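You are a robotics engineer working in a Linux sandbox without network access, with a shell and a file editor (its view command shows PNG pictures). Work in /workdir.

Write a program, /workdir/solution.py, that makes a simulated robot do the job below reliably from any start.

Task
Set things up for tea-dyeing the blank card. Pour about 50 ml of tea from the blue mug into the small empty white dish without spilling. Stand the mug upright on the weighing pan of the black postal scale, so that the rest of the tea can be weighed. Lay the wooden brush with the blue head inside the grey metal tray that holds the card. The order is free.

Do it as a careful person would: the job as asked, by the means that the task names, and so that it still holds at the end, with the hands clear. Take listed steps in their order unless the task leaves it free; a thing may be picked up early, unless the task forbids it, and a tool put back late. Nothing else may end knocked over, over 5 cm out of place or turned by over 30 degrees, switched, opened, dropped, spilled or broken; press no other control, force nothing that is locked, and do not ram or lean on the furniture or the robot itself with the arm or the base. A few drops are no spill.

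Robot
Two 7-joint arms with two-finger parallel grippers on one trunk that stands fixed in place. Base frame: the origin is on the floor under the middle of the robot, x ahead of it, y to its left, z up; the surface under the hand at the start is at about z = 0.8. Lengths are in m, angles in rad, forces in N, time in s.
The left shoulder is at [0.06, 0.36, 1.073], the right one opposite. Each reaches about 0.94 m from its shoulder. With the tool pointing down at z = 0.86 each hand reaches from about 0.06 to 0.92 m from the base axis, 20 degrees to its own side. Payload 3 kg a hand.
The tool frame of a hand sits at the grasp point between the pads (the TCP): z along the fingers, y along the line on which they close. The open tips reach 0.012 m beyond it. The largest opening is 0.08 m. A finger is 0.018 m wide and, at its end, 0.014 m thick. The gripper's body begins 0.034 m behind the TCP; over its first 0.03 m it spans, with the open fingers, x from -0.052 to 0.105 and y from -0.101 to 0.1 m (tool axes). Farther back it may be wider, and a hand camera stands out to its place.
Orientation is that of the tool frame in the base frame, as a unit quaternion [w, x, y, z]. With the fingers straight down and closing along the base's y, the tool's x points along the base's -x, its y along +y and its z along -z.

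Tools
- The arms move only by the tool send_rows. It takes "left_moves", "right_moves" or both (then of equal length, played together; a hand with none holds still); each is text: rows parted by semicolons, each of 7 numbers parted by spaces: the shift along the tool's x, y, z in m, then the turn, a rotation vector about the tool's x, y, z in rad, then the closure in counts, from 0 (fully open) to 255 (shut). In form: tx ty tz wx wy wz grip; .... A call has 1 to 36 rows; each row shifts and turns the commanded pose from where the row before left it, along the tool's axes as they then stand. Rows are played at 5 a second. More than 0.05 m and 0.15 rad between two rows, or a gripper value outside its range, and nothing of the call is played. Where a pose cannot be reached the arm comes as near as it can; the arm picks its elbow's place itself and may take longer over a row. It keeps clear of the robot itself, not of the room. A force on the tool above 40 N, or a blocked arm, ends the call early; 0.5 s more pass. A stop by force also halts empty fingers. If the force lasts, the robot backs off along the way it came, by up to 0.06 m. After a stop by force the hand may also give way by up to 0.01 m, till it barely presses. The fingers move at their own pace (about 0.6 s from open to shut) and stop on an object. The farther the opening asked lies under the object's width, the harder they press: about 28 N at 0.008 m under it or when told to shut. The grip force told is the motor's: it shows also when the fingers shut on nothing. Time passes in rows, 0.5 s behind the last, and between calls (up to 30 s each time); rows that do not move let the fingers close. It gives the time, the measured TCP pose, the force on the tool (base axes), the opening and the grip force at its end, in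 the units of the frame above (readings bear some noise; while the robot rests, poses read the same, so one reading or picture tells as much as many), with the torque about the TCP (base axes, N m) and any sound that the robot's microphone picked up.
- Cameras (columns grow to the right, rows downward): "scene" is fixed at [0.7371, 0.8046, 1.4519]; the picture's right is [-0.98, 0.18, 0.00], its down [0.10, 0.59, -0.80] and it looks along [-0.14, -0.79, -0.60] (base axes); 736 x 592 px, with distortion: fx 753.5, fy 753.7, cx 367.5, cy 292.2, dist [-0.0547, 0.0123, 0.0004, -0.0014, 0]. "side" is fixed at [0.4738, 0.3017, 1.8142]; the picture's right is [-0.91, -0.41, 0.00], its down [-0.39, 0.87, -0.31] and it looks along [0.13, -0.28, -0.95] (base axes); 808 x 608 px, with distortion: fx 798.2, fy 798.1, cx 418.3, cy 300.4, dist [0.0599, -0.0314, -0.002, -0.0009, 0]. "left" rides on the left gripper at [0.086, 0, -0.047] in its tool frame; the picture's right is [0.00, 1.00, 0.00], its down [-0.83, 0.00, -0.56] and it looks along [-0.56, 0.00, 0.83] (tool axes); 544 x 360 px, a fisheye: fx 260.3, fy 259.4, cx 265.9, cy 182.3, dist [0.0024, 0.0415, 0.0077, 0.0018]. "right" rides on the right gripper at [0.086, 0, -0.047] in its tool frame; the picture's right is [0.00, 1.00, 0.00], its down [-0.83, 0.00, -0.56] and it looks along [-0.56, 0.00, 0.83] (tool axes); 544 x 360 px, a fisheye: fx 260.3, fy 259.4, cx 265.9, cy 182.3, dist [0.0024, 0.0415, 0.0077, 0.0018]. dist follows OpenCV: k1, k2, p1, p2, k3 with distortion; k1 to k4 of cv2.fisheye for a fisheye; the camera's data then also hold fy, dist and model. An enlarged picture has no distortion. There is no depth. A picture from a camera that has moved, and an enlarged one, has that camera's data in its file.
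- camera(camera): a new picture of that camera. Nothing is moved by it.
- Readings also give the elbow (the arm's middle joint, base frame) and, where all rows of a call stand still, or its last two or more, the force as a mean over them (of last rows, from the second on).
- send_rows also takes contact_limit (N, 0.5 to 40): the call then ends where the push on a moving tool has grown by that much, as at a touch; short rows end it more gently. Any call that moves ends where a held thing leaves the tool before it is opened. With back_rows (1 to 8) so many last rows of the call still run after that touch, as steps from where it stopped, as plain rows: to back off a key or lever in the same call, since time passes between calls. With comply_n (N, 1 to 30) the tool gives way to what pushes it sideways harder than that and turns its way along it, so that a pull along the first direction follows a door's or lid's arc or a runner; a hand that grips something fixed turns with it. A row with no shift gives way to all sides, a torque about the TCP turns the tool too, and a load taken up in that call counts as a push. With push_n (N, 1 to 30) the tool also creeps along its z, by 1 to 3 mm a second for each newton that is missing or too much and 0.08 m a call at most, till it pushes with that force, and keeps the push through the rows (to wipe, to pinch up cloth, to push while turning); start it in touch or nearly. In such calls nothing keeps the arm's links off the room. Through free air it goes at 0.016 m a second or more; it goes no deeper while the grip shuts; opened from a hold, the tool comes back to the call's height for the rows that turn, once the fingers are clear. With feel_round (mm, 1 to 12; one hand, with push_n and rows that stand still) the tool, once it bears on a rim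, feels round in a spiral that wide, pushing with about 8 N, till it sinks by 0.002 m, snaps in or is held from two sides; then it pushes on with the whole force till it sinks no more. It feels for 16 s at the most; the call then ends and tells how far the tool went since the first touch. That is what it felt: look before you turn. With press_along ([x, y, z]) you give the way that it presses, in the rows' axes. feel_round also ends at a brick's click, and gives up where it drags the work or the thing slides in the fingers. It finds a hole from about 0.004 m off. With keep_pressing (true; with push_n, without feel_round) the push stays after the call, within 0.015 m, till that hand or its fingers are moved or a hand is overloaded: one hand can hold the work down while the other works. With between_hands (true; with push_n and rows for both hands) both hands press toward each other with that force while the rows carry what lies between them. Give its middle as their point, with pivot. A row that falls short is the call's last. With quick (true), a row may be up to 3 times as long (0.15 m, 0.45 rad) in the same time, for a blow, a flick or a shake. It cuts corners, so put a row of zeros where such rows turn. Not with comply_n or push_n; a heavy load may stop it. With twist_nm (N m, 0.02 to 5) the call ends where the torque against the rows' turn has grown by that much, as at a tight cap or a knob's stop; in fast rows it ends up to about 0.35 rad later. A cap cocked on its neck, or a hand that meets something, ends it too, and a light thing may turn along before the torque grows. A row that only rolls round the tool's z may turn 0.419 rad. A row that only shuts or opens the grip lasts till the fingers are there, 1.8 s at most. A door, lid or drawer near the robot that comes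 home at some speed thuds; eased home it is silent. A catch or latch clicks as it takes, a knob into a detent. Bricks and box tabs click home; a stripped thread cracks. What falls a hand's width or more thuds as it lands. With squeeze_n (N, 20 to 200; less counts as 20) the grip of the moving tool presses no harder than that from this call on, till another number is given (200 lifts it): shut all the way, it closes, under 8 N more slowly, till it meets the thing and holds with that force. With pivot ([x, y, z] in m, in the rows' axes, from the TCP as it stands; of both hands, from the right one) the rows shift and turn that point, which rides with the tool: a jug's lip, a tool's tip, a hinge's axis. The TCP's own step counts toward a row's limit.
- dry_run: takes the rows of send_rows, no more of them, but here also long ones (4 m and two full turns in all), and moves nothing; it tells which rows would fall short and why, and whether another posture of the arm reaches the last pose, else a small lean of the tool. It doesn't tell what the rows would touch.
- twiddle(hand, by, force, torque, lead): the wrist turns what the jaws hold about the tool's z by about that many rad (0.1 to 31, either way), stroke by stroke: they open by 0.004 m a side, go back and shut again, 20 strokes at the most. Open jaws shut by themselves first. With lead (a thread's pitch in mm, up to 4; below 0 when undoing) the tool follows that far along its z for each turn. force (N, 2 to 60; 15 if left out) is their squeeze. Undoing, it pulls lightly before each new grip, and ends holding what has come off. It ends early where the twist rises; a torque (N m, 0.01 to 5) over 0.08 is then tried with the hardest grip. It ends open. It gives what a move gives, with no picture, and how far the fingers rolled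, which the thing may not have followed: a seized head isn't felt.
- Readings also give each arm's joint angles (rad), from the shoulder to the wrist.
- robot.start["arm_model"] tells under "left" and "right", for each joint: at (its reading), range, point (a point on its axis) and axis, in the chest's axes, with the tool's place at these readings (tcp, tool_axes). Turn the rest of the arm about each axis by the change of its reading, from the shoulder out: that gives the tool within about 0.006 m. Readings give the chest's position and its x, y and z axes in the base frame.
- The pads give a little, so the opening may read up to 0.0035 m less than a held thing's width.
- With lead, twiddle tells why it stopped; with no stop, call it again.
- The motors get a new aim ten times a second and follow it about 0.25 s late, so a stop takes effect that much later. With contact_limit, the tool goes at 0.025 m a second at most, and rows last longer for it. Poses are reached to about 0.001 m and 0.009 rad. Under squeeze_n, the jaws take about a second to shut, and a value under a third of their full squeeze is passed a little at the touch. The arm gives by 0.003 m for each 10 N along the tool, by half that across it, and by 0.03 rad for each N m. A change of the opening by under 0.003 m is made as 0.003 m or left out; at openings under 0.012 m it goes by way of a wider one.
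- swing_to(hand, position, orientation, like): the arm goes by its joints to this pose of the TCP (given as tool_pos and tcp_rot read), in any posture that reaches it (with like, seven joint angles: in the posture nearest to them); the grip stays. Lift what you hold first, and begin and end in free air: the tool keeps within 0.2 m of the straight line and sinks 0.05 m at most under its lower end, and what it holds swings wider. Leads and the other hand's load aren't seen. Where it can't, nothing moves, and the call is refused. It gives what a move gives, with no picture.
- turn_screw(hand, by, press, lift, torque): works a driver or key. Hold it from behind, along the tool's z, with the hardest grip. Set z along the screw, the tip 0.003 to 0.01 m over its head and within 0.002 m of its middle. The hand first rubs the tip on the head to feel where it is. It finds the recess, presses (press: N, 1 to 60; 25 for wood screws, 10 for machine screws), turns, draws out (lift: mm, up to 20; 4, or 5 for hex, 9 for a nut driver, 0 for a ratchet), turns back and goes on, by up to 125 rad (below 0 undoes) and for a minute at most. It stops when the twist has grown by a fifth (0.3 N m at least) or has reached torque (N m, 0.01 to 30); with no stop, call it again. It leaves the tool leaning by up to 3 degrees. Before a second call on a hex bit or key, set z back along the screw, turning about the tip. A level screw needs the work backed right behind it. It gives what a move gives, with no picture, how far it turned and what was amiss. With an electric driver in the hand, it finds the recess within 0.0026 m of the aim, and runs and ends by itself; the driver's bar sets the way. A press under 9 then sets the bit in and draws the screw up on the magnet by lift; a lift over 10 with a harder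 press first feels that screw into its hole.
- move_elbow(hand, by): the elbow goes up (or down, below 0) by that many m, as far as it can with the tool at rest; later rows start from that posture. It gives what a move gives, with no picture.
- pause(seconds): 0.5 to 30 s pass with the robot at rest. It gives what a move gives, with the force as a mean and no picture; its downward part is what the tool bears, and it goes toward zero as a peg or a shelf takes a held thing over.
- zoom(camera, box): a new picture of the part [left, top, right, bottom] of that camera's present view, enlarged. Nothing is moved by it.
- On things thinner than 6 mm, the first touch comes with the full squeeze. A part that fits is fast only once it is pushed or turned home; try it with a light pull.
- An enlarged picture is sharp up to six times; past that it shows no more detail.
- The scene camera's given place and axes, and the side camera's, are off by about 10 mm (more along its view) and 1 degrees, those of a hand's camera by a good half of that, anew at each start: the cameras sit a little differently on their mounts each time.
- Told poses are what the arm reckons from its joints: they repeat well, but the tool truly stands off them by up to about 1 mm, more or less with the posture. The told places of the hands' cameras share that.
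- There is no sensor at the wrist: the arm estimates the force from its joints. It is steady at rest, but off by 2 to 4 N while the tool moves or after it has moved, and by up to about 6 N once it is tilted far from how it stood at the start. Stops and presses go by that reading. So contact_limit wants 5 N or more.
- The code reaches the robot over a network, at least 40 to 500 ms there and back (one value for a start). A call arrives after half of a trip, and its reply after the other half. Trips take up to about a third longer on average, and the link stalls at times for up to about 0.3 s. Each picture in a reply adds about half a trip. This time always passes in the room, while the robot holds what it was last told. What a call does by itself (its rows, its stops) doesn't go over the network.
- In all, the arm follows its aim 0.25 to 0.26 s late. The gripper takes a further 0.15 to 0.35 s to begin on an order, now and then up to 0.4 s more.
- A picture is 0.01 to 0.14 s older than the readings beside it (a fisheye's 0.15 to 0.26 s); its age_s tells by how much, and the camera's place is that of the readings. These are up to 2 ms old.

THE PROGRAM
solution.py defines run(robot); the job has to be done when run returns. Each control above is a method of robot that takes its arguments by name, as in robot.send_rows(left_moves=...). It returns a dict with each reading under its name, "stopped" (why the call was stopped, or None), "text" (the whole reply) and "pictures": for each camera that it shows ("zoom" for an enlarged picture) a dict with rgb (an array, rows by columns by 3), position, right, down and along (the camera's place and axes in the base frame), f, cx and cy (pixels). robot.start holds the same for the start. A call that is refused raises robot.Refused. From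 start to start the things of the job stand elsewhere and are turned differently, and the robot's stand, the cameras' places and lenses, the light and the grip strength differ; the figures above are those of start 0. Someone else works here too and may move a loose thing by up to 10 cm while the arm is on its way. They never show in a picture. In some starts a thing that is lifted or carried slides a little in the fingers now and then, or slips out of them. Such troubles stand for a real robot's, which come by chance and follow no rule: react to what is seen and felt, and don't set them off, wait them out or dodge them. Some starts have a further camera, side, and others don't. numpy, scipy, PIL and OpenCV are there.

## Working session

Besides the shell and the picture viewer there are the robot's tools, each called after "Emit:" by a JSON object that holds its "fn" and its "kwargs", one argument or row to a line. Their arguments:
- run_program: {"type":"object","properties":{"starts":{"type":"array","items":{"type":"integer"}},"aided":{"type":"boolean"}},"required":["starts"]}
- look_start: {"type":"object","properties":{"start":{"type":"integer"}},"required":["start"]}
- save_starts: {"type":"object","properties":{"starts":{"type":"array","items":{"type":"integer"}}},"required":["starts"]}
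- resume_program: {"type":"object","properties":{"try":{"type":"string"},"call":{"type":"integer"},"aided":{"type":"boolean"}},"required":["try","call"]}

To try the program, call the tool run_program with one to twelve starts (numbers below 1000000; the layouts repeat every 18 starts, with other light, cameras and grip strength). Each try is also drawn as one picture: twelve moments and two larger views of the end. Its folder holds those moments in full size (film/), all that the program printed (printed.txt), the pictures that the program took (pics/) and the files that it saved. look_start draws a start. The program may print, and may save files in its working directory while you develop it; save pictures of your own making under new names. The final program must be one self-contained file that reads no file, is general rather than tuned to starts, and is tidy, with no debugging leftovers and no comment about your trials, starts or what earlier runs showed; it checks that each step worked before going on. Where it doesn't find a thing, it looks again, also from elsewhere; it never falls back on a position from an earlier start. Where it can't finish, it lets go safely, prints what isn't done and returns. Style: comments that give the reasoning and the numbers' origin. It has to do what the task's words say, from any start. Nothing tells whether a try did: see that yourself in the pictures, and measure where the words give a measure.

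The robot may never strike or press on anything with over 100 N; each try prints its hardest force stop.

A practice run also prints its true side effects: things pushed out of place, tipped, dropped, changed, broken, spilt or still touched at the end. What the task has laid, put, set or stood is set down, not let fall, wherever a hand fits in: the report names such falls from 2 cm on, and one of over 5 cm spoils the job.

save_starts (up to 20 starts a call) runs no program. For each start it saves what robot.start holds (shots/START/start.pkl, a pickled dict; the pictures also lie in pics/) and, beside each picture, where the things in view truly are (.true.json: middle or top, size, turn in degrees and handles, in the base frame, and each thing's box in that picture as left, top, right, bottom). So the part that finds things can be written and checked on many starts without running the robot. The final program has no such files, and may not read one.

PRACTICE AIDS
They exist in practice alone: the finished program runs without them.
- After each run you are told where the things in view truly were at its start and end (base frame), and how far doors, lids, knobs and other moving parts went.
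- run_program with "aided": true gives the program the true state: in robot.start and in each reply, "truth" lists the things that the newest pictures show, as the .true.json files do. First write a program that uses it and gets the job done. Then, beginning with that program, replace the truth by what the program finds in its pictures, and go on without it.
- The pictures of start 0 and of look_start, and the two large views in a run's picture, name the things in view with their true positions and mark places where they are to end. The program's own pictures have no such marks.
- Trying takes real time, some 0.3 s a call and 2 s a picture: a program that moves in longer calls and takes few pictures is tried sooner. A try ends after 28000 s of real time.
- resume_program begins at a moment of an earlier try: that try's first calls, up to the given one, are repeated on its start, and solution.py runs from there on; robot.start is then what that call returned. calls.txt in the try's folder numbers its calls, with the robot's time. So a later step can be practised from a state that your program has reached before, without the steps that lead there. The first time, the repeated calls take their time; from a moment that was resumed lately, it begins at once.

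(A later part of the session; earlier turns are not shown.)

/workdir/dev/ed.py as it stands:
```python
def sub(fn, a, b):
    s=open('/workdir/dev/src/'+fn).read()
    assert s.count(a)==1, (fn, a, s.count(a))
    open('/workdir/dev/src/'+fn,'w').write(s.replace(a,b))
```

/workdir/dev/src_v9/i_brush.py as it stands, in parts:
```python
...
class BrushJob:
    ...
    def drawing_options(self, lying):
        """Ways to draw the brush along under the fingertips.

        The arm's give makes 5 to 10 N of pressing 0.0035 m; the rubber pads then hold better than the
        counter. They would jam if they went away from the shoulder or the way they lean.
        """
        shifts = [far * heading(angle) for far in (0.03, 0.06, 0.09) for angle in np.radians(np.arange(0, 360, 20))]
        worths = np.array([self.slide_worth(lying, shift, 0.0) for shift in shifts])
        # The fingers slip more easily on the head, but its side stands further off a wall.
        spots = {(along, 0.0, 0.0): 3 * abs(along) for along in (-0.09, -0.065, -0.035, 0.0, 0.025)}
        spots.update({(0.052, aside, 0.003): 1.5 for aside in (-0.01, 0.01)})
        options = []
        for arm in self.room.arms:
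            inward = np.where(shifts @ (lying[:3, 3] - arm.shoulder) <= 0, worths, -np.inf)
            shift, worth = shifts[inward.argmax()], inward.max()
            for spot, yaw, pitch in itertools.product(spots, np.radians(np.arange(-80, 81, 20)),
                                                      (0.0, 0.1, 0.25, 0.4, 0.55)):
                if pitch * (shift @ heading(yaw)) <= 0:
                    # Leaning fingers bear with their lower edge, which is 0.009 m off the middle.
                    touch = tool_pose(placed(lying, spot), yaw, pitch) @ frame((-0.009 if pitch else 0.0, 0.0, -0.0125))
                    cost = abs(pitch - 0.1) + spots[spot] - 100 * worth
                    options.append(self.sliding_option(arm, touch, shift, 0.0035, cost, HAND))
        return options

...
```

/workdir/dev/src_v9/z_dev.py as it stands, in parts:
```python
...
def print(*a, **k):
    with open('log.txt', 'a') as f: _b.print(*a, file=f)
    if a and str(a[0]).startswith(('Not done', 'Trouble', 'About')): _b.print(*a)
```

```bash
cd /workdir; cat > solution.py <<'E'
def run(robot):
    s = robot.start
    print(s["stopped"], s["right_tool_pos"], s["right_tcp_rot"], s["right_wrist_force"], s["right_moment"], s["right_joint angles"], s["right_elbow"])
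E
grep -h -A3 "^slide" runs/0[2-5]*/log.txt | grep "^slide\|^slid \|passed its limit" | cut -c1-130 | tail -60
```

```text
slid [ 0.004  -0.0002  0.0018] [0.7, 0.1, -0.1]
slide right 0.1 [0.03 0.   0.  ] [ 0.691 -0.148  0.821] yaw 0 pitch 0.1
stopped right 267.3 stopped in row 5 (right hand): the force on the tool passed its limit at 40 N (the readings are from after the
slid [0.004  0.0011 0.0016] [-0.7, 0.0, -0.7]
slide right 0.1 [0.03 0.   0.  ] [ 0.676 -0.147  0.823] yaw 0 pitch 0.1
slid [0.0301 0.0002 0.0026] [-0.5, -0.8, -0.7]
slide right 0.1 [0.03 0.   0.  ] [ 0.676 -0.147  0.824] yaw 0 pitch 0.1
slid [ 0.0297 -0.0003  0.0019] [0.5, -0.8, -0.2]
slide right 0.1 [0.03 0.   0.  ] [ 0.677 -0.148  0.823] yaw 0 pitch 0.1
slid [0.03   0.0005 0.0016] [0.3, 0.4, -0.3]
slide right 0.1 [0.03 0.   0.  ] [ 0.676 -0.148  0.823] yaw 0 pitch 0.1
slid [0.0298 0.     0.0016] [1.6, 0.7, -0.1]
slide right 0.1 [0.03 0.   0.  ] [ 0.677 -0.147  0.822] yaw 0 pitch 0.1
slid [ 0.0301 -0.      0.0023] [0.6, -0.3, -0.2]
slide right 0.1 [0.03 0.   0.  ] [ 0.677 -0.147  0.822] yaw 0 pitch 0.1
slid [ 0.0307 -0.0001  0.0023] [1.9, -2.1, -0.3]
slide right 0.1 [0.03 0.   0.  ] [ 0.678 -0.147  0.822] yaw 0 pitch 0.1
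slid [0.0299 0.0009 0.0025] [0.8, -0.6, -1.0]
slide right 0.1 [0.03 0.   0.  ] [ 0.678 -0.147  0.823] yaw 0 pitch 0.1
slid [0.0296 0.0002 0.002 ] [1.2, -1.3, -1.2]
slide right 0.1 [0.03 0.   0.  ] [ 0.678 -0.147  0.822] yaw 0 pitch 0.1
slid [0.0302 0.0007 0.0024] [0.5, -2.1, -0.9]
slide right 0.1 [0.03 0.   0.  ] [ 0.678 -0.147  0.822] yaw 0 pitch 0.1
slid [0.0294 0.0002 0.0025] [1.0, -1.2, -1.0]
slide right 0.1 0.0035 [0.03 0.   0.  ] [ 0.671 -0.194  0.82 ] yaw 0 pitch 0.0
slid [0.001  0.0006 0.0018] [-2.1, 0.0, 1.7]
slide right 0.1 0.0035 [0.03 0.   0.  ] [ 0.675 -0.193  0.82 ] yaw 0 pitch 0.0
slid [ 0.0131 -0.0006  0.0017] [0.4, -1.3, 0.6]
slide left -1.06 0.0035 [0.03  0.052 0.   ] [ 0.689 -0.122  0.821] yaw -40 pitch 0.1
slid [0.0298 0.049  0.0015] [-4.1, -2.1, 6.5]
slide right -0.47 -0.002 [0.033 0.115 0.   ] [ 0.629 -0.287  0.812] yaw -16 pitch 0.0
slid [0.0331 0.1155 0.0021] [-0.4, 0.7, -1.8]
slide right -0.95 0.0035 [ 0.045 -0.078  0.   ] [0.668 0.01  0.82 ] yaw 0 pitch 0.0
slide right -1.01 0.0035 [ 0.03  -0.052  0.   ] [0.668 0.009 0.821] yaw 0 pitch 0.0
slide right -1.1 0.0035 [ 0.03  -0.052  0.   ] [0.669 0.01  0.82 ] yaw 0 pitch 0.0
slid [ 0.0304 -0.0517  0.0054] [-1.2, -0.2, -1.3]
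slide right -1.0 0.0035 [ 0.03  -0.052  0.   ] [0.668 0.012 0.82 ] yaw 0 pitch 0.0
slid [ 0.0292 -0.0487  0.0015] [-4.4, 4.9, 4.4]
slide right -0.45 0.0035 [ 0.016 -0.089  0.   ] [ 0.609 -0.157  0.827] yaw 20 pitch 0.1
slid [ 0.0157 -0.0889  0.0012] [0.3, -1.0, 0.8]
slide right -0.82 0.0035 [ 0.016 -0.089  0.   ] [ 0.612 -0.167  0.824] yaw 20 pitch 0.1
slid [ 0.0163 -0.0862 -0.0013] [-0.4, 3.3, 6.7]
slide right 0.92 0.0035 [ 0.016 -0.089  0.   ] [ 0.698 -0.045  0.825] yaw 20 pitch 0.1
slid [ 0.015  -0.087  -0.0022] [0.3, 4.8, 4.6]
slide left -0.34 0.0035 [0.045 0.078 0.   ] [ 0.728 -0.152  0.826] yaw -40 pitch 0.4
slid [0.0458 0.078  0.0051] [-1.5, 1.6, -0.2]
slide right -0.82 0.0035 [-0.056 -0.021  0.   ] [ 0.841 -0.134  0.822] yaw 0 pitch 0.25
slid [-0.0554 -0.0185  0.0011] [4.3, 3.0, 5.4]
slide right -0.86 0.0035 [-0.056 -0.021  0.   ] [ 0.839 -0.134  0.822] yaw 0 pitch 0.25
slid [-0.0561 -0.0188 -0.0007] [1.2, 0.3, 5.5]
slide right -1.2 0.0035 [-0.046  0.039  0.   ] [ 0.809 -0.205  0.821] yaw 0 pitch 0.1
slid [-0.0447  0.0368  0.0001] [1.8, -3.5, 5.8]
slide right 0.48 0.0035 [-0.069 -0.058  0.   ] [ 0.707 -0.296  0.823] yaw 40 pitch 0.4
slid [-0.0667 -0.0576  0.0013] [3.4, 1.1, 7.6]
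slide right 0.13 0.0035 [-0.046  0.039  0.   ] [ 0.858 -0.135  0.822] yaw 0 pitch 0.25
slid [-0.0446  0.0368  0.0014] [3.3, -4.3, 3.7]
slide right 0.4 0.0035 [-0.046  0.039  0.   ] [ 0.859 -0.135  0.822] yaw 0 pitch 0.25
slide right -0.82 0.0035 [-0.056 -0.021  0.   ] [ 0.83  -0.16   0.821] yaw -20 pitch 0.1
slide right -0.86 0.0035 [-0.056 -0.021  0.   ] [ 0.84  -0.132  0.822] yaw 0 pitch 0.25
slid [-0.0555 -0.0182  0.0013] [4.1, 2.7, 4.9]
```

Emit:
{"fn": "resume_program", "kwargs": {
  "try": "052_start10800",
  "call": 60
}}

```text
start 10800: the program ran to its end; ended at 101 s after 0 calls; force stops 1, the hardest at 40 N; side effects: none; picture: runs/055_start10800/film.png
truly, at the start (base frame, m): mug middle [0.818, 0.122, 0.847], turned 172.0 degrees; dye dish middle [0.579, 0.077, 0.815], turned 157.0 degrees; postal scale pan top [0.676, 0.27, 0.818], turned -90.0 degrees; paste brush middle [0.86, -0.074, 0.806], turned 66.0 degrees; dyeing tray top [0.63, -0.087, 0.802], turned 3.0 degrees; spray bottle trigger middle [0.878, -0.269, 0.98], turned to -0.0 degrees (shut 0.0, open 20.0); postal scale tare button middle [0.572, 0.215, 0.819], slid to -0.0 (shut 0.0, open 0.002); postal scale middle [0.658, 0.27, 0.809], turned -90.0 degrees; sponge middle [0.59, -0.3, 0.816]; dyeing tray middle [0.63, -0.087, 0.807], turned 3.0 degrees; blank dyeing card middle [0.63, -0.087, 0.802], turned 6.0 degrees; wax pellet middle [0.629, 0.451, 0.805], turned -39.0 degrees; wax pellet middle [0.651, 0.454, 0.805], turned 29.0 degrees; spray bottle middle [0.878, -0.3, 0.912], turned -90.0 degrees; wax pellet middle [0.632, 0.473, 0.805], turned -56.0 degrees; wax pellet middle [0.669, 0.456, 0.805], turned 97.0 degrees
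truly, at the end (base frame, m): mug middle [0.657, 0.271, 0.865], turned 170.0 degrees; dye dish middle [0.579, 0.077, 0.815], turned 157.0 degrees; postal scale pan top [0.676, 0.27, 0.818], turned -90.0 degrees; paste brush middle [0.851, -0.077, 0.806], turned 66.0 degrees; dyeing tray top [0.63, -0.087, 0.802], turned 3.0 degrees; spray bottle middle [0.878, -0.3, 0.912], turned -90.0 degrees; spray bottle trigger middle [0.878, -0.269, 0.98], turned to -0.0 degrees (shut 0.0, open 20.0); dyeing tray middle [0.63, -0.087, 0.807], turned 3.0 degrees; blank dyeing card middle [0.63, -0.087, 0.802], turned 6.0 degrees; sponge middle [0.59, -0.3, 0.816]; bee seal die middle [0.55, 0.56, 0.844], turned -90.0 degrees; right supply cupboard door middle [0.487, -0.098, 0.64], turned to 0.0 degrees (shut 0.0, open 108.0); wax pellet middle [0.649, 0.474, 0.805], turned 12.0 degrees; wax pellet middle [0.647, 0.489, 0.805], turned -5.0 degrees; wax pellet middle [0.651, 0.454, 0.805], turned 29.0 degrees; wax pellet middle [0.647, 0.504, 0.805], turned -22.0 degrees
truly, parts that move: spray bottle trigger turns from 0 (shut) to 20 (open) degrees: -0 at the start, -0 to -0 on the way, -0 at the end; postal scale tare button slides from 0 (shut) to 2 (open) mm: -0 at the start, -0 to -0 on the way, -0 at the end; right supply cupboard door turns from 0 (shut) to 108 (open) degrees: 0 at the start, 0 to 0 on the way, 0 at the end
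stopped in row 10 (right hand): the force on the tool passed its limit at 40 N (the readings are from after the stop); the commanded pose is now the measured one [0.8183, -0.1629, 0.8219] [0.052, 0.175, 0.983, -0.008] [0.5, -0.9, 1.2] [0.2, 0.16, 0.11] [0.269, 1.028, -0.005, 1.134, -0.07, 0.895, 0.658] [0.3621, -0.278, 1.166]
```

```bash
cd /workdir; python3 - <<'E'
import glob,re,numpy as np
num=lambda s:np.array(re.findall(r'-?\d+\.\d*',s),float)
for f in sorted(glob.glob('runs/0[3-5]*/log.txt')):
    L=open(f).read().splitlines()
    for i,l in enumerate(L):
        if l.startswith('slide') and ' 0.0035 ' in l:
            b=[x for x in L[:i] if x.startswith('again brush (')]; a=[x for x in L[i:] if x.startswith('again brush (')]
            sl=[x for x in L[i:i+5] if x.startswith('slid ')]
            if not(a and b and sl): continue
            sh=num(l.split('[')[1])[:2]; mv=num(a[0])[:2]-num(b[-1])[:2]
            print(f[5:18],l.split('yaw')[1],'asked',np.round(np.linalg.norm(sh),3),'hand',np.round(np.linalg.norm(num(sl[0])[:2]),3),'brush',np.round(mv@sh/np.linalg.norm(sh),3))
E
```

```text
040_start4/lo  0 pitch 0.0 asked 0.03 hand 0.001 brush 0.002
040_start4/lo  0 pitch 0.0 asked 0.03 hand 0.013 brush 0.004
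042_start1/lo  -40 pitch 0.1 asked 0.06 hand 0.057 brush 0.053
042_start13/l  0 pitch 0.0 asked 0.06 hand 0.06 brush -0.003
042_start13/l  0 pitch 0.0 asked 0.06 hand 0.057 brush 0.054
042_start15/l  20 pitch 0.1 asked 0.09 hand 0.09 brush 0.011
042_start15/l  20 pitch 0.1 asked 0.09 hand 0.088 brush 0.086
042_start7/lo  20 pitch 0.1 asked 0.09 hand 0.088 brush 0.088
042_start9/lo  -40 pitch 0.4 asked 0.09 hand 0.09 brush 0.003
043_start7200  0 pitch 0.25 asked 0.06 hand 0.058 brush 0.056
044_start9000  0 pitch 0.25 asked 0.06 hand 0.059 brush 0.042
044_start9002  0 pitch 0.1 asked 0.06 hand 0.058 brush 0.041
047_start7213  40 pitch 0.4 asked 0.09 hand 0.088 brush 0.088
049_start11/l  0 pitch 0.25 asked 0.06 hand 0.058 brush 0.05
053_start1260  0 pitch 0.25 asked 0.06 hand 0.058 brush 0.049
```

```bash
cd /workdir/dev; python3 - <<'E'
from ed import sub
sub('i_brush.py', "cost = abs(pitch - 0.1) + spots[spot] - 100 * worth", "cost = abs(pitch - 0.25) + spots[spot] - 100 * worth")
sub('i_brush.py', """        counter. They would jam if they went away from the shoulder or the way they lean.
""", """        counter. They would jam if they went away from the shoulder or the way they lean, and are least
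        apt to when they trail behind the hand.
""")
E
cp -r src src_v10; ./build.sh final; cd ..; awk 'length>120' solution.py | wc -l; grep -c DEV solution.py; cp solution.py dev/final_v2.py; diff dev/final_v1.py solution.py; md5sum solution.py
```

```text
1916 /workdir/solution.py
0
0
1254c1254
< POUR_LAG = 14.5             # what then stands above the lip, and stays in the mug when it tips back
---
> POUR_LAG = 16.0             # what then stands above the lip, and stays in the mug when it tips back
1706c1706,1707
<         counter. They would jam if they went away from the shoulder or the way they lean.
---
>         counter. They would jam if they went away from the shoulder or the way they lean, and are least
>         apt to when they trail behind the hand.
1722c1723
<                     cost = abs(pitch - 0.1) + spots[spot] - 100 * worth
---
>                     cost = abs(pitch - 0.25) + spots[spot] - 100 * worth
281eb1e8188cd0a6889e0d1d985422ce  solution.py
```

Emit:
{"fn": "run_program", "kwargs": {
  "starts": [14409,14410,14411,14412,14413,14414,14415,14416,14417,14418]
}}

```text
start 14409: the program ran to its end; ended at 191 s after 123 calls; force stops 0; side effects: none; picture: runs/056_start14409/film.png
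truly, at the start (base frame, m): mug middle [0.799, 0.152, 0.847], turned 73.0 degrees; dye dish middle [0.58, 0.144, 0.815], turned -90.0 degrees; postal scale pan top [0.628, 0.284, 0.818], turned -90.0 degrees; paste brush middle [0.769, -0.072, 0.806], turned 78.0 degrees; dyeing tray top [0.621, -0.175, 0.802], turned 88.0 degrees; spray bottle trigger middle [0.83, -0.255, 0.98], turned to -0.0 degrees (shut 0.0, open 20.0); postal scale tare button middle [0.524, 0.229, 0.819], slid to -0.0 (shut 0.0, open 0.002); postal scale middle [0.61, 0.284, 0.809], turned -90.0 degrees; dyeing tray middle [0.621, -0.175, 0.807], turned 88.0 degrees; blank dyeing card middle [0.621, -0.175, 0.802], turned 91.0 degrees; spray bottle middle [0.83, -0.286, 0.912], turned -90.0 degrees; sponge middle [0.59, -0.35, 0.816]; wax pellet middle [0.629, 0.401, 0.805], turned -39.0 degrees; wax pellet middle [0.651, 0.404, 0.805], turned 29.0 degrees; wax pellet middle [0.631, 0.423, 0.805], turned -56.0 degrees; bee seal die middle [0.55, 0.51, 0.844], turned -90.0 degrees
truly, at the end (base frame, m): mug middle [0.621, 0.293, 0.865], turned 143.0 degrees; dye dish middle [0.58, 0.144, 0.815], turned -90.0 degrees; postal scale pan top [0.628, 0.284, 0.818], turned -90.0 degrees; paste brush middle [0.618, -0.178, 0.808], turned -117.0 degrees; dyeing tray top [0.621, -0.175, 0.802], turned 88.0 degrees; bee seal die middle [0.55, 0.51, 0.844], turned -90.0 degrees; sponge middle [0.59, -0.35, 0.816]; postal scale tare button middle [0.524, 0.229, 0.819], slid to -0.0 (shut 0.0, open 0.002); stone tile middle [0.56, 0.62, 0.804], turned -90.0 degrees; wax pellet middle [0.631, 0.423, 0.805], turned -56.0 degrees; wax pellet middle [0.633, 0.442, 0.805], turned -73.0 degrees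; wax pellet middle [0.629, 0.401, 0.805], turned -39.0 degrees; wax pellet middle [0.647, 0.439, 0.805], turned -5.0 degrees; wax pellet middle [0.649, 0.424, 0.805], turned 12.0 degrees; wax pellet tray middle [0.65, 0.43, 0.806], turned -90.0 degrees; wax pellet middle [0.651, 0.404, 0.805], turned 29.0 degrees
truly, parts that move: spray bottle trigger turns from 0 (shut) to 20 (open) degrees: -0 at the start, -0 to -0 on the way, -0 at the end; postal scale tare button slides from 0 (shut) to 2 (open) mm: -0 at the start, -0 to -0 on the way, -0 at the end; right supply cupboard door turns from 0 (shut) to 108 (open) degrees: 0 at the start, 0 to 0 on the way, 0 at the end

start 14410: the program ran to its end; ended at 200 s after 102 calls; force stops 0; side effects: none; picture: runs/056_start14410/film.png
truly, at the start (base frame, m): mug middle [0.707, 0.193, 0.847], turned 79.0 degrees; dye dish middle [0.48, 0.121, 0.815], turned -90.0 degrees; postal scale pan top [0.528, 0.261, 0.818], turned -90.0 degrees; paste brush middle [0.715, -0.083, 0.806], turned 108.0 degrees; dyeing tray top [0.529, -0.166, 0.802], turned -94.0 degrees; spray bottle trigger middle [0.73, -0.278, 0.98], turned to -0.0 degrees (shut 0.0, open 20.0); dyeing tray middle [0.529, -0.166, 0.807], turned -94.0 degrees; blank dyeing card middle [0.529, -0.166, 0.802], turned -91.0 degrees; spray bottle middle [0.73, -0.309, 0.912], turned -90.0 degrees; postal scale tare button middle [0.424, 0.206, 0.819], slid to -0.0 (shut 0.0, open 0.002); postal scale middle [0.51, 0.261, 0.809], turned -90.0 degrees; sponge middle [0.49, -0.35, 0.816]; wax pellet middle [0.529, 0.401, 0.805], turned -39.0 degrees; wax pellet middle [0.551, 0.404, 0.805], turned 29.0 degrees; wax pellet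 middle [0.531, 0.423, 0.805], turned -56.0 degrees; wax pellet middle [0.569, 0.406, 0.805], turned 97.0 degrees
truly, at the end (base frame, m): mug middle [0.51, 0.271, 0.865], turned 142.0 degrees; dye dish middle [0.485, 0.129, 0.815], turned -87.0 degrees; postal scale pan top [0.528, 0.261, 0.818], turned -90.0 degrees; paste brush middle [0.526, -0.163, 0.808], turned -118.0 degrees; dyeing tray top [0.529, -0.166, 0.802], turned -94.0 degrees; bee seal die middle [0.45, 0.51, 0.844], turned -90.0 degrees; sponge middle [0.49, -0.35, 0.816]; wax pellet middle [0.533, 0.442, 0.805], turned -73.0 degrees; wax pellet middle [0.531, 0.423, 0.805], turned -56.0 degrees; wax pellet middle [0.534, 0.457, 0.805], turned -90.0 degrees; wax pellet middle [0.529, 0.401, 0.805], turned -39.0 degrees; wax pellet middle [0.547, 0.454, 0.805], turned -22.0 degrees; wax pellet middle [0.547, 0.439, 0.805], turned -5.0 degrees; wax pellet middle [0.549, 0.424, 0.805], turned 12.0 degrees; wax pellet tray middle [0.55, 0.43, 0.806], turned -90.0 degrees; wax pellet middle [0.551, 0.404, 0.805], turned 29.0 degrees
truly, parts that move: spray bottle trigger turns from 0 (shut) to 20 (open) degrees: -0 at the start, -0 to -0 on the way, -0 at the end; postal scale tare button slides from 0 (shut) to 2 (open) mm: -0 at the start, -0 to -0 on the way, -0 at the end; right supply cupboard door turns from 0 (shut) to 108 (open) degrees: 0 at the start, 0 to 0 on the way, 0 at the end

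start 14411: the program ran to its end; ended at 178 s after 99 calls; force stops 0; side effects: none; picture: runs/056_start14411/film.png
truly, at the start (base frame, m): mug middle [0.805, 0.082, 0.847], turned 136.0 degrees; dye dish middle [0.58, 0.046, 0.815], turned -90.0 degrees; postal scale pan top [0.628, 0.186, 0.818], turned -90.0 degrees; paste brush middle [0.865, -0.154, 0.806], turned 117.0 degrees; dyeing tray top [0.646, -0.133, 0.802], turned -168.0 degrees; postal scale middle [0.61, 0.186, 0.809], turned -90.0 degrees; postal scale tare button middle [0.524, 0.131, 0.819], slid to -0.0 (shut 0.0, open 0.002); wax pellet middle [0.631, 0.423, 0.805], turned -56.0 degrees; bee seal die middle [0.55, 0.51, 0.844], turned -90.0 degrees; spray bottle trigger middle [0.83, -0.353, 0.98], turned to -0.0 degrees (shut 0.0, open 20.0); wax pellet middle [0.633, 0.442, 0.805], turned -73.0 degrees; wax pellet tray middle [0.65, 0.43, 0.806], turned -90.0 degrees; wax pellet middle [0.647, 0.439, 0.805], turned -5.0 degrees; wax pellet middle [0.634, 0.457, 0.805], turned -90.0 degrees; sponge middle [0.59, -0.35, 0.816]; dyeing tray middle [0.646, -0.133, 0.807], turned -168.0 degrees
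truly, at the end (base frame, m): mug middle [0.612, 0.197, 0.865], turned 143.0 degrees; dye dish middle [0.58, 0.046, 0.815], turned -90.0 degrees; postal scale pan top [0.628, 0.186, 0.818], turned -90.0 degrees; paste brush middle [0.638, -0.134, 0.808], turned 168.0 degrees; dyeing tray top [0.646, -0.133, 0.802], turned -168.0 degrees; bee seal die middle [0.55, 0.51, 0.844], turned -90.0 degrees; sponge middle [0.59, -0.35, 0.816]; stone tile middle [0.56, 0.62, 0.804], turned -90.0 degrees; wax pellet tray middle [0.65, 0.43, 0.806], turned -90.0 degrees; wax warmer switch middle [0.689, 0.56, 0.822], turned to 8.0 degrees (shut 8.0, open -8.0); dyeing tray middle [0.646, -0.133, 0.807], turned -168.0 degrees; blank dyeing card middle [0.646, -0.133, 0.802], turned -165.0 degrees
truly, parts that move: postal scale tare button slides from 0 (shut) to 2 (open) mm: -0 at the start, -0 to -0 on the way, -0 at the end; spray bottle trigger turns from 0 (shut) to 20 (open) degrees: -0 at the start, -0 to -0 on the way, -0 at the end; right supply cupboard door turns from 0 (shut) to 108 (open) degrees: 0 at the start, 0 to 0 on the way, 0 at the end; left supply cupboard door turns from 0 (shut) to 108 (open) degrees: 0 at the start, 0 to 0 on the way, 0 at the end; wax warmer switch turns from 8 (shut) to -8 (open) degrees: 8 at the start, 8 to 8 on the way, 8 at the end

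start 14412: the program ran to its end; ended at 178 s after 102 calls; force stops 0; side effects: none; picture: runs/056_start14412/film.png
truly, at the start (base frame, m): mug middle [0.725, 0.124, 0.847], turned -92.0 degrees; dye dish middle [0.53, 0.116, 0.815], turned -90.0 degrees; postal scale pan top [0.578, 0.256, 0.818], turned -90.0 degrees; paste brush middle [0.746, -0.088, 0.806], turned -94.0 degrees; dyeing tray top [0.566, -0.136, 0.802], turned 72.0 degrees; dyeing tray middle [0.566, -0.136, 0.807], turned 72.0 degrees; blank dyeing card middle [0.566, -0.136, 0.802], turned 75.0 degrees; sponge middle [0.54, -0.35, 0.816]; spray bottle trigger middle [0.78, -0.284, 0.98], turned to -0.0 degrees (shut 0.0, open 20.0); postal scale tare button middle [0.474, 0.201, 0.819], slid to -0.0 (shut 0.0, open 0.002); postal scale middle [0.56, 0.256, 0.809], turned -90.0 degrees; spray bottle middle [0.78, -0.315, 0.912], turned -90.0 degrees; wax pellet middle [0.579, 0.401, 0.805], turned -39.0 degrees; bee seal die middle [0.5, 0.51, 0.844], turned -90.0 degrees; wax pellet middle [0.601, 0.404, 0.805], turned 29.0 degrees; wax pellet middle [0.581, 0.423, 0.805], turned -56.0 degrees
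truly, at the end (base frame, m): mug middle [0.56, 0.249, 0.865], turned -164.0 degrees; dye dish middle [0.53, 0.116, 0.815], turned -90.0 degrees; postal scale pan top [0.578, 0.256, 0.818], turned -90.0 degrees; paste brush middle [0.569, -0.129, 0.808], turned 48.0 degrees; dyeing tray top [0.566, -0.136, 0.802], turned 72.0 degrees; bee seal die middle [0.5, 0.51, 0.844], turned -90.0 degrees; sponge middle [0.54, -0.35, 0.816]; wax pellet middle [0.581, 0.423, 0.805], turned -56.0 degrees; wax pellet middle [0.583, 0.442, 0.805], turned -73.0 degrees; wax pellet middle [0.584, 0.457, 0.805], turned -90.0 degrees; wax pellet middle [0.579, 0.401, 0.805], turned -39.0 degrees; stone tile middle [0.51, 0.62, 0.804], turned -90.0 degrees; wax pellet middle [0.597, 0.454, 0.805], turned -22.0 degrees; wax pellet middle [0.597, 0.439, 0.805], turned -5.0 degrees; wax pellet middle [0.599, 0.424, 0.805], turned 12.0 degrees; wax pellet tray middle [0.6, 0.43, 0.806], turned -90.0 degrees
truly, parts that move: spray bottle trigger turns from 0 (shut) to 20 (open) degrees: -0 at the start, -0 to -0 on the way, -0 at the end; postal scale tare button slides from 0 (shut) to 2 (open) mm: -0 at the start, -0 to -0 on the way, -0 at the end; right supply cupboard door turns from 0 (shut) to 108 (open) degrees: 0 at the start, 0 to 0 on the way, 0 at the end

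start 14413: the program ran to its end; ended at 140 s after 92 calls; force stops 0; side effects: none; picture: runs/056_start14413/film.png
truly, at the start (base frame, m): mug middle [0.788, 0.239, 0.847], turned 73.0 degrees; dye dish middle [0.53, 0.197, 0.815], turned -90.0 degrees; postal scale pan top [0.578, 0.337, 0.818], turned -90.0 degrees; paste brush middle [0.649, -0.293, 0.806], turned -97.0 degrees; dyeing tray top [0.56, 0.017, 0.802], turned -90.0 degrees; spray bottle trigger middle [0.78, -0.202, 0.98], turned to -0.0 degrees (shut 0.0, open 20.0); spray bottle middle [0.78, -0.233, 0.912], turned -90.0 degrees; sponge middle [0.54, -0.3, 0.816]; dyeing tray middle [0.56, 0.017, 0.807], turned -90.0 degrees; blank dyeing card middle [0.56, 0.017, 0.802], turned -87.0 degrees; postal scale middle [0.56, 0.337, 0.809], turned -90.0 degrees; postal scale tare button middle [0.474, 0.282, 0.819], slid to -0.0 (shut 0.0, open 0.002); wax pellet middle [0.579, 0.451, 0.805], turned -39.0 degrees; wax pellet middle [0.601, 0.454, 0.805], turned 29.0 degrees; wax pellet middle [0.619, 0.456, 0.805], turned 97.0 degrees; wax pellet middle [0.582, 0.473, 0.805], turned -56.0 degrees
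truly, at the end (base frame, m): mug middle [0.563, 0.344, 0.865], turned 148.0 degrees; dye dish middle [0.53, 0.197, 0.815], turned -90.0 degrees; postal scale pan top [0.578, 0.337, 0.818], turned -90.0 degrees; paste brush middle [0.562, 0.016, 0.808], turned -115.0 degrees; dyeing tray top [0.56, 0.017, 0.802], turned -90.0 degrees; bee seal die middle [0.5, 0.56, 0.844], turned -90.0 degrees; sponge middle [0.54, -0.3, 0.816]; postal scale tare button middle [0.474, 0.282, 0.819], slid to -0.0 (shut 0.0, open 0.002); wax pellet middle [0.579, 0.451, 0.805], turned -39.0 degrees; wax pellet middle [0.582, 0.473, 0.805], turned -56.0 degrees; postal scale middle [0.56, 0.337, 0.809], turned -90.0 degrees; wax pellet middle [0.583, 0.492, 0.805], turned -73.0 degrees; wax pellet middle [0.584, 0.507, 0.805], turned -90.0 degrees; wax pellet middle [0.599, 0.474, 0.805], turned 12.0 degrees; wax pellet middle [0.597, 0.489, 0.805], turned -5.0 degrees; wax pellet middle [0.601, 0.454, 0.805], turned 29.0 degrees
truly, parts that move: spray bottle trigger turns from 0 (shut) to 20 (open) degrees: -0 at the start, -0 to -0 on the way, -0 at the end; postal scale tare button slides from 0 (shut) to 2 (open) mm: -0 at the start, -0 to -0 on the way, -0 at the end; right supply cupboard door turns from 0 (shut) to 108 (open) degrees: 0 at the start, 0 to 0 on the way, 0 at the end

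start 14414: the program ran to its end; ended at 188 s after 100 calls; force stops 0; side effects: none; picture: runs/056_start14414/film.png
truly, at the start (base frame, m): mug middle [0.803, 0.103, 0.847], turned 110.0 degrees; dye dish middle [0.53, 0.031, 0.815], turned -90.0 degrees; postal scale pan top [0.578, 0.171, 0.818], turned -90.0 degrees; paste brush middle [0.745, -0.084, 0.806], turned 111.0 degrees; dyeing tray top [0.56, -0.149, 0.802], turned -90.0 degrees; postal scale middle [0.56, 0.171, 0.809], turned -90.0 degrees; postal scale tare button middle [0.474, 0.116, 0.819], slid to -0.0 (shut 0.0, open 0.002); wax pellet middle [0.579, 0.401, 0.805], turned -39.0 degrees; spray bottle trigger middle [0.78, -0.368, 0.98], turned to -0.0 degrees (shut 0.0, open 20.0); wax pellet middle [0.601, 0.404, 0.805], turned 29.0 degrees; wax pellet middle [0.619, 0.406, 0.805], turned 97.0 degrees; wax pellet middle [0.581, 0.423, 0.805], turned -56.0 degrees; wax pellet middle [0.599, 0.424, 0.805], turned 12.0 degrees; wax pellet middle [0.621, 0.422, 0.805], turned 80.0 degrees; wax pellet tray middle [0.6, 0.43, 0.806], turned -90.0 degrees; wax pellet middle [0.597, 0.439, 0.805], turned -5.0 degrees
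truly, at the end (base frame, m): mug middle [0.561, 0.184, 0.865], turned 128.0 degrees; dye dish middle [0.53, 0.031, 0.815], turned -90.0 degrees; postal scale pan top [0.578, 0.171, 0.818], turned -90.0 degrees; paste brush middle [0.555, -0.151, 0.808], turned -115.0 degrees; dyeing tray top [0.56, -0.149, 0.802], turned -90.0 degrees; bee seal die middle [0.5, 0.51, 0.844], turned -90.0 degrees; sponge middle [0.54, -0.35, 0.816]; wax pellet middle [0.583, 0.442, 0.805], turned -73.0 degrees; stone tile middle [0.51, 0.62, 0.804], turned -90.0 degrees; wax pellet tray middle [0.6, 0.43, 0.806], turned -90.0 degrees; wax pellet middle [0.601, 0.404, 0.805], turned 29.0 degrees; blank dyeing card middle [0.56, -0.15, 0.802], turned -87.0 degrees; dyeing tray middle [0.56, -0.149, 0.807], turned -90.0 degrees; wax pellet middle [0.619, 0.406, 0.805], turned 97.0 degrees; wax warmer switch middle [0.639, 0.56, 0.822], turned to 8.0 degrees (shut 8.0, open -8.0); spray bottle trigger middle [0.78, -0.368, 0.98], turned to -0.0 degrees (shut 0.0, open 20.0)
truly, parts that move: postal scale tare button slides from 0 (shut) to 2 (open) mm: -0 at the start, -0 to -0 on the way, -0 at the end; spray bottle trigger turns from 0 (shut) to 20 (open) degrees: -0 at the start, -0 to -0 on the way, -0 at the end; right supply cupboard door turns from 0 (shut) to 108 (open) degrees: 0 at the start, 0 to 0 on the way, 0 at the end; wax warmer switch turns from 8 (shut) to -8 (open) degrees: 8 at the start, 8 to 8 on the way, 8 at the end

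start 14415: the program ran to its end; ended at 149 s after 91 calls; force stops 0; side effects: none; picture: runs/056_start14415/film.png
truly, at the start (base frame, m): mug middle [0.763, 0.085, 0.847], turned 168.0 degrees; dye dish middle [0.526, 0.08, 0.815], turned -90.0 degrees; postal scale pan top [0.574, 0.22, 0.818], turned -90.0 degrees; paste brush middle [0.706, -0.119, 0.806], turned 58.0 degrees; dyeing tray top [0.502, -0.14, 0.802], turned -101.0 degrees; spray bottle trigger middle [0.776, -0.319, 0.98], turned to -0.0 degrees (shut 0.0, open 20.0); sponge middle [0.49, -0.35, 0.816]; dyeing tray middle [0.502, -0.14, 0.807], turned -101.0 degrees; blank dyeing card middle [0.502, -0.14, 0.802], turned -98.0 degrees; wax pellet middle [0.569, 0.406, 0.805], turned 97.0 degrees; wax pellet middle [0.551, 0.404, 0.805], turned 29.0 degrees; wax pellet middle [0.571, 0.422, 0.805], turned 80.0 degrees; wax warmer plug middle [0.828, 0.46, 0.93], turned -90.0 degrees; wax pellet middle [0.529, 0.401, 0.805], turned -39.0 degrees; spray bottle middle [0.776, -0.35, 0.912], turned -90.0 degrees; wax pellet middle [0.549, 0.424, 0.805], turned 12.0 degrees
truly, at the end (base frame, m): mug middle [0.554, 0.223, 0.865], turned 164.0 degrees; dye dish middle [0.526, 0.08, 0.815], turned -90.0 degrees; postal scale pan top [0.574, 0.22, 0.818], turned -90.0 degrees; paste brush middle [0.501, -0.139, 0.808], turned 54.0 degrees; dyeing tray top [0.502, -0.14, 0.802], turned -101.0 degrees; bee seal die middle [0.45, 0.51, 0.844], turned -90.0 degrees; sponge middle [0.49, -0.35, 0.816]; wax pellet middle [0.533, 0.442, 0.805], turned -73.0 degrees; wax pellet middle [0.531, 0.423, 0.805], turned -56.0 degrees; wax pellet middle [0.534, 0.457, 0.805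], turned -90.0 degrees; wax pellet middle [0.529, 0.401, 0.805], turned -39.0 degrees; wax pellet middle [0.547, 0.454, 0.805], turned -22.0 degrees; wax pellet middle [0.547, 0.439, 0.805], turned -5.0 degrees; wax pellet middle [0.549, 0.424, 0.805], turned 12.0 degrees; wax pellet tray middle [0.55, 0.43, 0.806], turned -90.0 degrees; wax pellet middle [0.551, 0.404, 0.805], turned 29.0 degrees
truly, parts that move: spray bottle trigger turns from 0 (shut) to 20 (open) degrees: -0 at the start, -0 to -0 on the way, -0 at the end; postal scale tare button slides from 0 (shut) to 2 (open) mm: -0 at the start, -0 to -0 on the way, -0 at the end; right supply cupboard door turns from 0 (shut) to 108 (open) degrees: 0 at the start, 0 to 0 on the way, 0 at the end

start 14416: the program ran to its end; ended at 147 s after 92 calls; force stops 0; side effects: none; picture: runs/056_start14416/film.png
truly, at the start (base frame, m): mug middle [0.86, 0.109, 0.847], turned -168.0 degrees; dye dish middle [0.58, 0.124, 0.815], turned -90.0 degrees; postal scale pan top [0.628, 0.264, 0.818], turned -90.0 degrees; paste brush middle [0.815, -0.101, 0.806], turned -143.0 degrees; dyeing tray top [0.61, -0.056, 0.802], turned -90.0 degrees; spray bottle trigger middle [0.83, -0.276, 0.98], turned to -0.0 degrees (shut 0.0, open 20.0); spray bottle middle [0.83, -0.307, 0.912], turned -90.0 degrees; sponge middle [0.59, -0.35, 0.816]; dyeing tray middle [0.61, -0.056, 0.807], turned -90.0 degrees; blank dyeing card middle [0.61, -0.056, 0.802], turned -87.0 degrees; bee seal die middle [0.55, 0.51, 0.844], turned -90.0 degrees; postal scale middle [0.61, 0.264, 0.809], turned -90.0 degrees; postal scale tare button middle [0.524, 0.209, 0.819], slid to -0.0 (shut 0.0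, open 0.002); wax pellet middle [0.629, 0.401, 0.805], turned -39.0 degrees; wax pellet middle [0.631, 0.423, 0.805], turned -56.0 degrees; wax pellet middle [0.651, 0.404, 0.805], turned 29.0 degrees
truly, at the end (base frame, m): mug middle [0.607, 0.26, 0.865], turned -168.0 degrees; dye dish middle [0.58, 0.124, 0.815], turned -90.0 degrees; postal scale pan top [0.628, 0.264, 0.818], turned -90.0 degrees; paste brush middle [0.607, -0.056, 0.808], turned 115.0 degrees; dyeing tray top [0.61, -0.056, 0.802], turned -90.0 degrees; bee seal die middle [0.55, 0.51, 0.844], turned -90.0 degrees; sponge middle [0.59, -0.35, 0.816]; stone tile middle [0.56, 0.62, 0.804], turned -90.0 degrees; wax pellet middle [0.631, 0.423, 0.805], turned -56.0 degrees; wax pellet middle [0.633, 0.442, 0.805], turned -73.0 degrees; wax pellet middle [0.629, 0.401, 0.805], turned -39.0 degrees; wax pellet middle [0.634, 0.457, 0.805], turned -90.0 degrees; postal scale tare button middle [0.524, 0.209, 0.819], slid to -0.0 (shut 0.0, open 0.002); wax pellet middle [0.647, 0.454, 0.805], turned -22.0 degrees; wax pellet middle [0.647, 0.439, 0.805], turned -5.0 degrees; wax pellet middle [0.649, 0.424, 0.805], turned 12.0 degrees
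truly, parts that move: spray bottle trigger turns from 0 (shut) to 20 (open) degrees: -0 at the start, -0 to -0 on the way, -0 at the end; postal scale tare button slides from 0 (shut) to 2 (open) mm: -0 at the start, -0 to -0 on the way, -0 at the end; right supply cupboard door turns from 0 (shut) to 108 (open) degrees: 0 at the start, 0 to 0 on the way, 0 at the end

start 14417: the program ran to its end; ended at 158 s after 86 calls; force stops 0; side effects: none; picture: runs/056_start14417/film.png
truly, at the start (base frame, m): mug middle [0.805, -0.059, 0.847], turned 88.0 degrees; dye dish middle [0.53, 0.03, 0.815], turned -90.0 degrees; postal scale pan top [0.578, 0.17, 0.818], turned -90.0 degrees; paste brush middle [0.767, -0.207, 0.806], turned -27.0 degrees; dyeing tray top [0.56, -0.15, 0.802], turned -90.0 degrees; spray bottle trigger middle [0.78, -0.37, 0.98], turned to -0.0 degrees (shut 0.0, open 20.0); sponge middle [0.54, -0.35, 0.816]; postal scale middle [0.56, 0.17, 0.809], turned -90.0 degrees; spray bottle middle [0.78, -0.4, 0.912], turned -90.0 degrees; postal scale tare button middle [0.474, 0.115, 0.819], slid to -0.0 (shut 0.0, open 0.002); wax pellet middle [0.601, 0.404, 0.805], turned 29.0 degrees; wax pellet middle [0.619, 0.406, 0.805], turned 97.0 degrees; wax pellet middle [0.581, 0.423, 0.805], turned -56.0 degrees; wax pellet middle [0.599, 0.424, 0.805], turned 12.0 degrees; wax pellet middle [0.621, 0.422, 0.805], turned 80.0 degrees; wax pellet tray middle [0.6, 0.43, 0.806], turned -90.0 degrees
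truly, at the end (base frame, m): mug middle [0.576, 0.191, 0.865], turned 97.0 degrees; dye dish middle [0.53, 0.03, 0.815], turned -90.0 degrees; postal scale pan top [0.578, 0.17, 0.818], turned -90.0 degrees; paste brush middle [0.557, -0.154, 0.808], turned -65.0 degrees; dyeing tray top [0.56, -0.15, 0.802], turned -90.0 degrees; bee seal die middle [0.5, 0.51, 0.844], turned -90.0 degrees; sponge middle [0.54, -0.35, 0.816]; stone tile middle [0.51, 0.62, 0.804], turned -90.0 degrees; wax pellet tray middle [0.6, 0.43, 0.806], turned -90.0 degrees; dyeing tray middle [0.56, -0.15, 0.807], turned -90.0 degrees; blank dyeing card middle [0.56, -0.15, 0.802], turned -87.0 degrees; wax warmer switch middle [0.639, 0.56, 0.822], turned to 8.0 degrees (shut 8.0, open -8.0); spray bottle trigger middle [0.78, -0.37, 0.98], turned to -0.0 degrees (shut 0.0, open 20.0); melting spoon middle [0.7, 0.619, 0.852], turned -90.0 degrees
truly, parts that move: spray bottle trigger turns from 0 (shut) to 20 (open) degrees: -0 at the start, -0 to -0 on the way, -0 at the end; postal scale tare button slides from 0 (shut) to 2 (open) mm: -0 at the start, -0 to -0 on the way, -0 at the end; wax warmer switch turns from 8 (shut) to -8 (open) degrees: 8 at the start, 8 to 8 on the way, 8 at the end; right supply cupboard door turns from 0 (shut) to 108 (open) degrees: 0 at the start, 0 to 0 on the way, 0 at the end; left supply cupboard door turns from 0 (shut) to 108 (open) degrees: 0 at the start, 0 to 0 on the way, 0 at the end

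start 14418: the program ran to its end; ended at 180 s after 102 calls; force stops 0; side effects: none; picture: runs/056_start14418/film.png
truly, at the start (base frame, m): mug middle [0.818, 0.122, 0.847], turned 172.0 degrees; dye dish middle [0.579, 0.077, 0.815], turned 157.0 degrees; postal scale pan top [0.676, 0.27, 0.818], turned -90.0 degrees; paste brush middle [0.86, -0.074, 0.806], turned 66.0 degrees; dyeing tray top [0.63, -0.087, 0.802], turned 3.0 degrees; postal scale tare button middle [0.572, 0.215, 0.819], slid to -0.0 (shut 0.0, open 0.002); spray bottle trigger middle [0.878, -0.269, 0.98], turned to -0.0 degrees (shut 0.0, open 20.0); postal scale middle [0.658, 0.27, 0.809], turned -90.0 degrees; wax pellet middle [0.629, 0.451, 0.805], turned -39.0 degrees; wax pellet middle [0.651, 0.454, 0.805], turned 29.0 degrees; wax pellet middle [0.632, 0.473, 0.805], turned -56.0 degrees; wax pellet middle [0.669, 0.456, 0.805], turned 97.0 degrees; sponge middle [0.59, -0.3, 0.816]; wax pellet middle [0.649, 0.474, 0.805], turned 12.0 degrees; bee seal die middle [0.55, 0.56, 0.844], turned -90.0 degrees; wax pellet middle [0.633, 0.492, 0.805], turned -73.0 degrees
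truly, at the end (base frame, m): mug middle [0.655, 0.269, 0.865], turned 171.0 degrees; dye dish middle [0.579, 0.077, 0.815], turned 157.0 degrees; postal scale pan top [0.676, 0.27, 0.818], turned -90.0 degrees; paste brush middle [0.627, -0.091, 0.808], turned 157.0 degrees; dyeing tray top [0.63, -0.087, 0.802], turned 3.0 degrees; bee seal die middle [0.55, 0.56, 0.844], turned -90.0 degrees; sponge middle [0.59, -0.3, 0.816]; wax pellet tray middle [0.65, 0.48, 0.806], turned -90.0 degrees; stone tile middle [0.56, 0.67, 0.804], turned -90.0 degrees; postal scale tare button middle [0.572, 0.215, 0.819], slid to -0.0 (shut 0.0, open 0.002)
truly, parts that move: postal scale tare button slides from 0 (shut) to 2 (open) mm: -0 at the start, -0 to -0 on the way, -0 at the end; spray bottle trigger turns from 0 (shut) to 20 (open) degrees: -0 at the start, -0 to -0 on the way, -0 at the end; right supply cupboard door turns from 0 (shut) to 108 (open) degrees: 0 at the start, 0 to 0 on the way, 0 at the end
```

```bash
cd /workdir; cat runs/056_*/printed.txt; python3 dev/fin.py 56; sed -n 1,70p runs/056_start14410/calls.txt | tr '\n' ';'; ls runs/056_start14410/pics/*.png | xargs -n1 basename | tr '\n' ' '
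```

```text
1 2.5 s send_rows;2 4.4 s send_rows;3 4.8 s camera;4 5.4 s camera;5 15.6 s zoom;6 17.0 s zoom;7 17.8 s zoom;8 21.7 s send_rows;9 22.1 s dry_run;10 22.7 s dry_run;11 25.7 s send_rows;12 26.1 s camera;13 26.9 s zoom;14 27.7 s zoom;15 28.6 s zoom;16 30.3 s dry_run;17 34.5 s send_rows;18 35.0 s camera;19 38.3 s send_rows;20 38.8 s camera;21 40.6 s send_rows;22 42.4 s send_rows;23 42.8 s camera;24 43.8 s dry_run;25 46.9 s send_rows;26 47.4 s camera;27 50.8 s send_rows;28 51.2 s camera;29 54.6 s send_rows;30 55.0 s camera;31 55.8 s zoom;32 60.9 s send_rows;33 61.4 s camera;34 67.2 s send_rows;35 71.1 s send_rows;36 71.5 s camera;37 72.3 s dry_run;38 76.0 s send_rows;39 76.4 s camera;40 79.5 s send_rows;41 80.0 s camera;42 84.0 s send_rows;43 85.6 s send_rows;44 87.8 s send_rows;45 89.5 s send_rows;46 90.2 s dry_run;47 92.1 s send_rows;48 92.6 s camera;49 93.4 s zoom;50 94.4 s dry_run;51 96.5 s send_rows;52 96.9 s camera;53 101.6 s send_rows;54 102.0 s dry_run;55 106.0 s send_rows;56 106.4 s camera;57 109.5 s dry_run;58 114.2 s send_rows;59 114.6 s camera;60 117.2 s send_rows;61 120.0 s send_rows;62 121.4 s send_rows;63 123.5 s send_rows;64 123.9 s camera;65 126.0 s send_rows;66 126.5 s dry_run;67 128.7 s send_rows;68 129.2 s camera;69 131.8 s send_rows;70 132.3 s camera;000_left.png 000_right.png 000_scene.png 000_side.png 003_left.png 004_right.png 006_zoom.png 008_zoom.png 009_zoom.png 015_left.png 016_zoom.png 018_zoom.png 019_zoom.png 023_left.png 025_left.png 029_left.png 033_left.png 035_left.png 038_left.png 039_zoom.png 042_left.png 046_left.png 050_left.png 053_left.png 062_left.png 063_zoom.png 066_left.png 071_right.png 075_right.png 082_right.png 086_right.png 089_right.png 091_right.png 093_right.png 096_right.png 098_right.png 100_right.png 103_right.png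 105_right.png 115_right.png 119_right.png 123_left.png 124_right.png 
```

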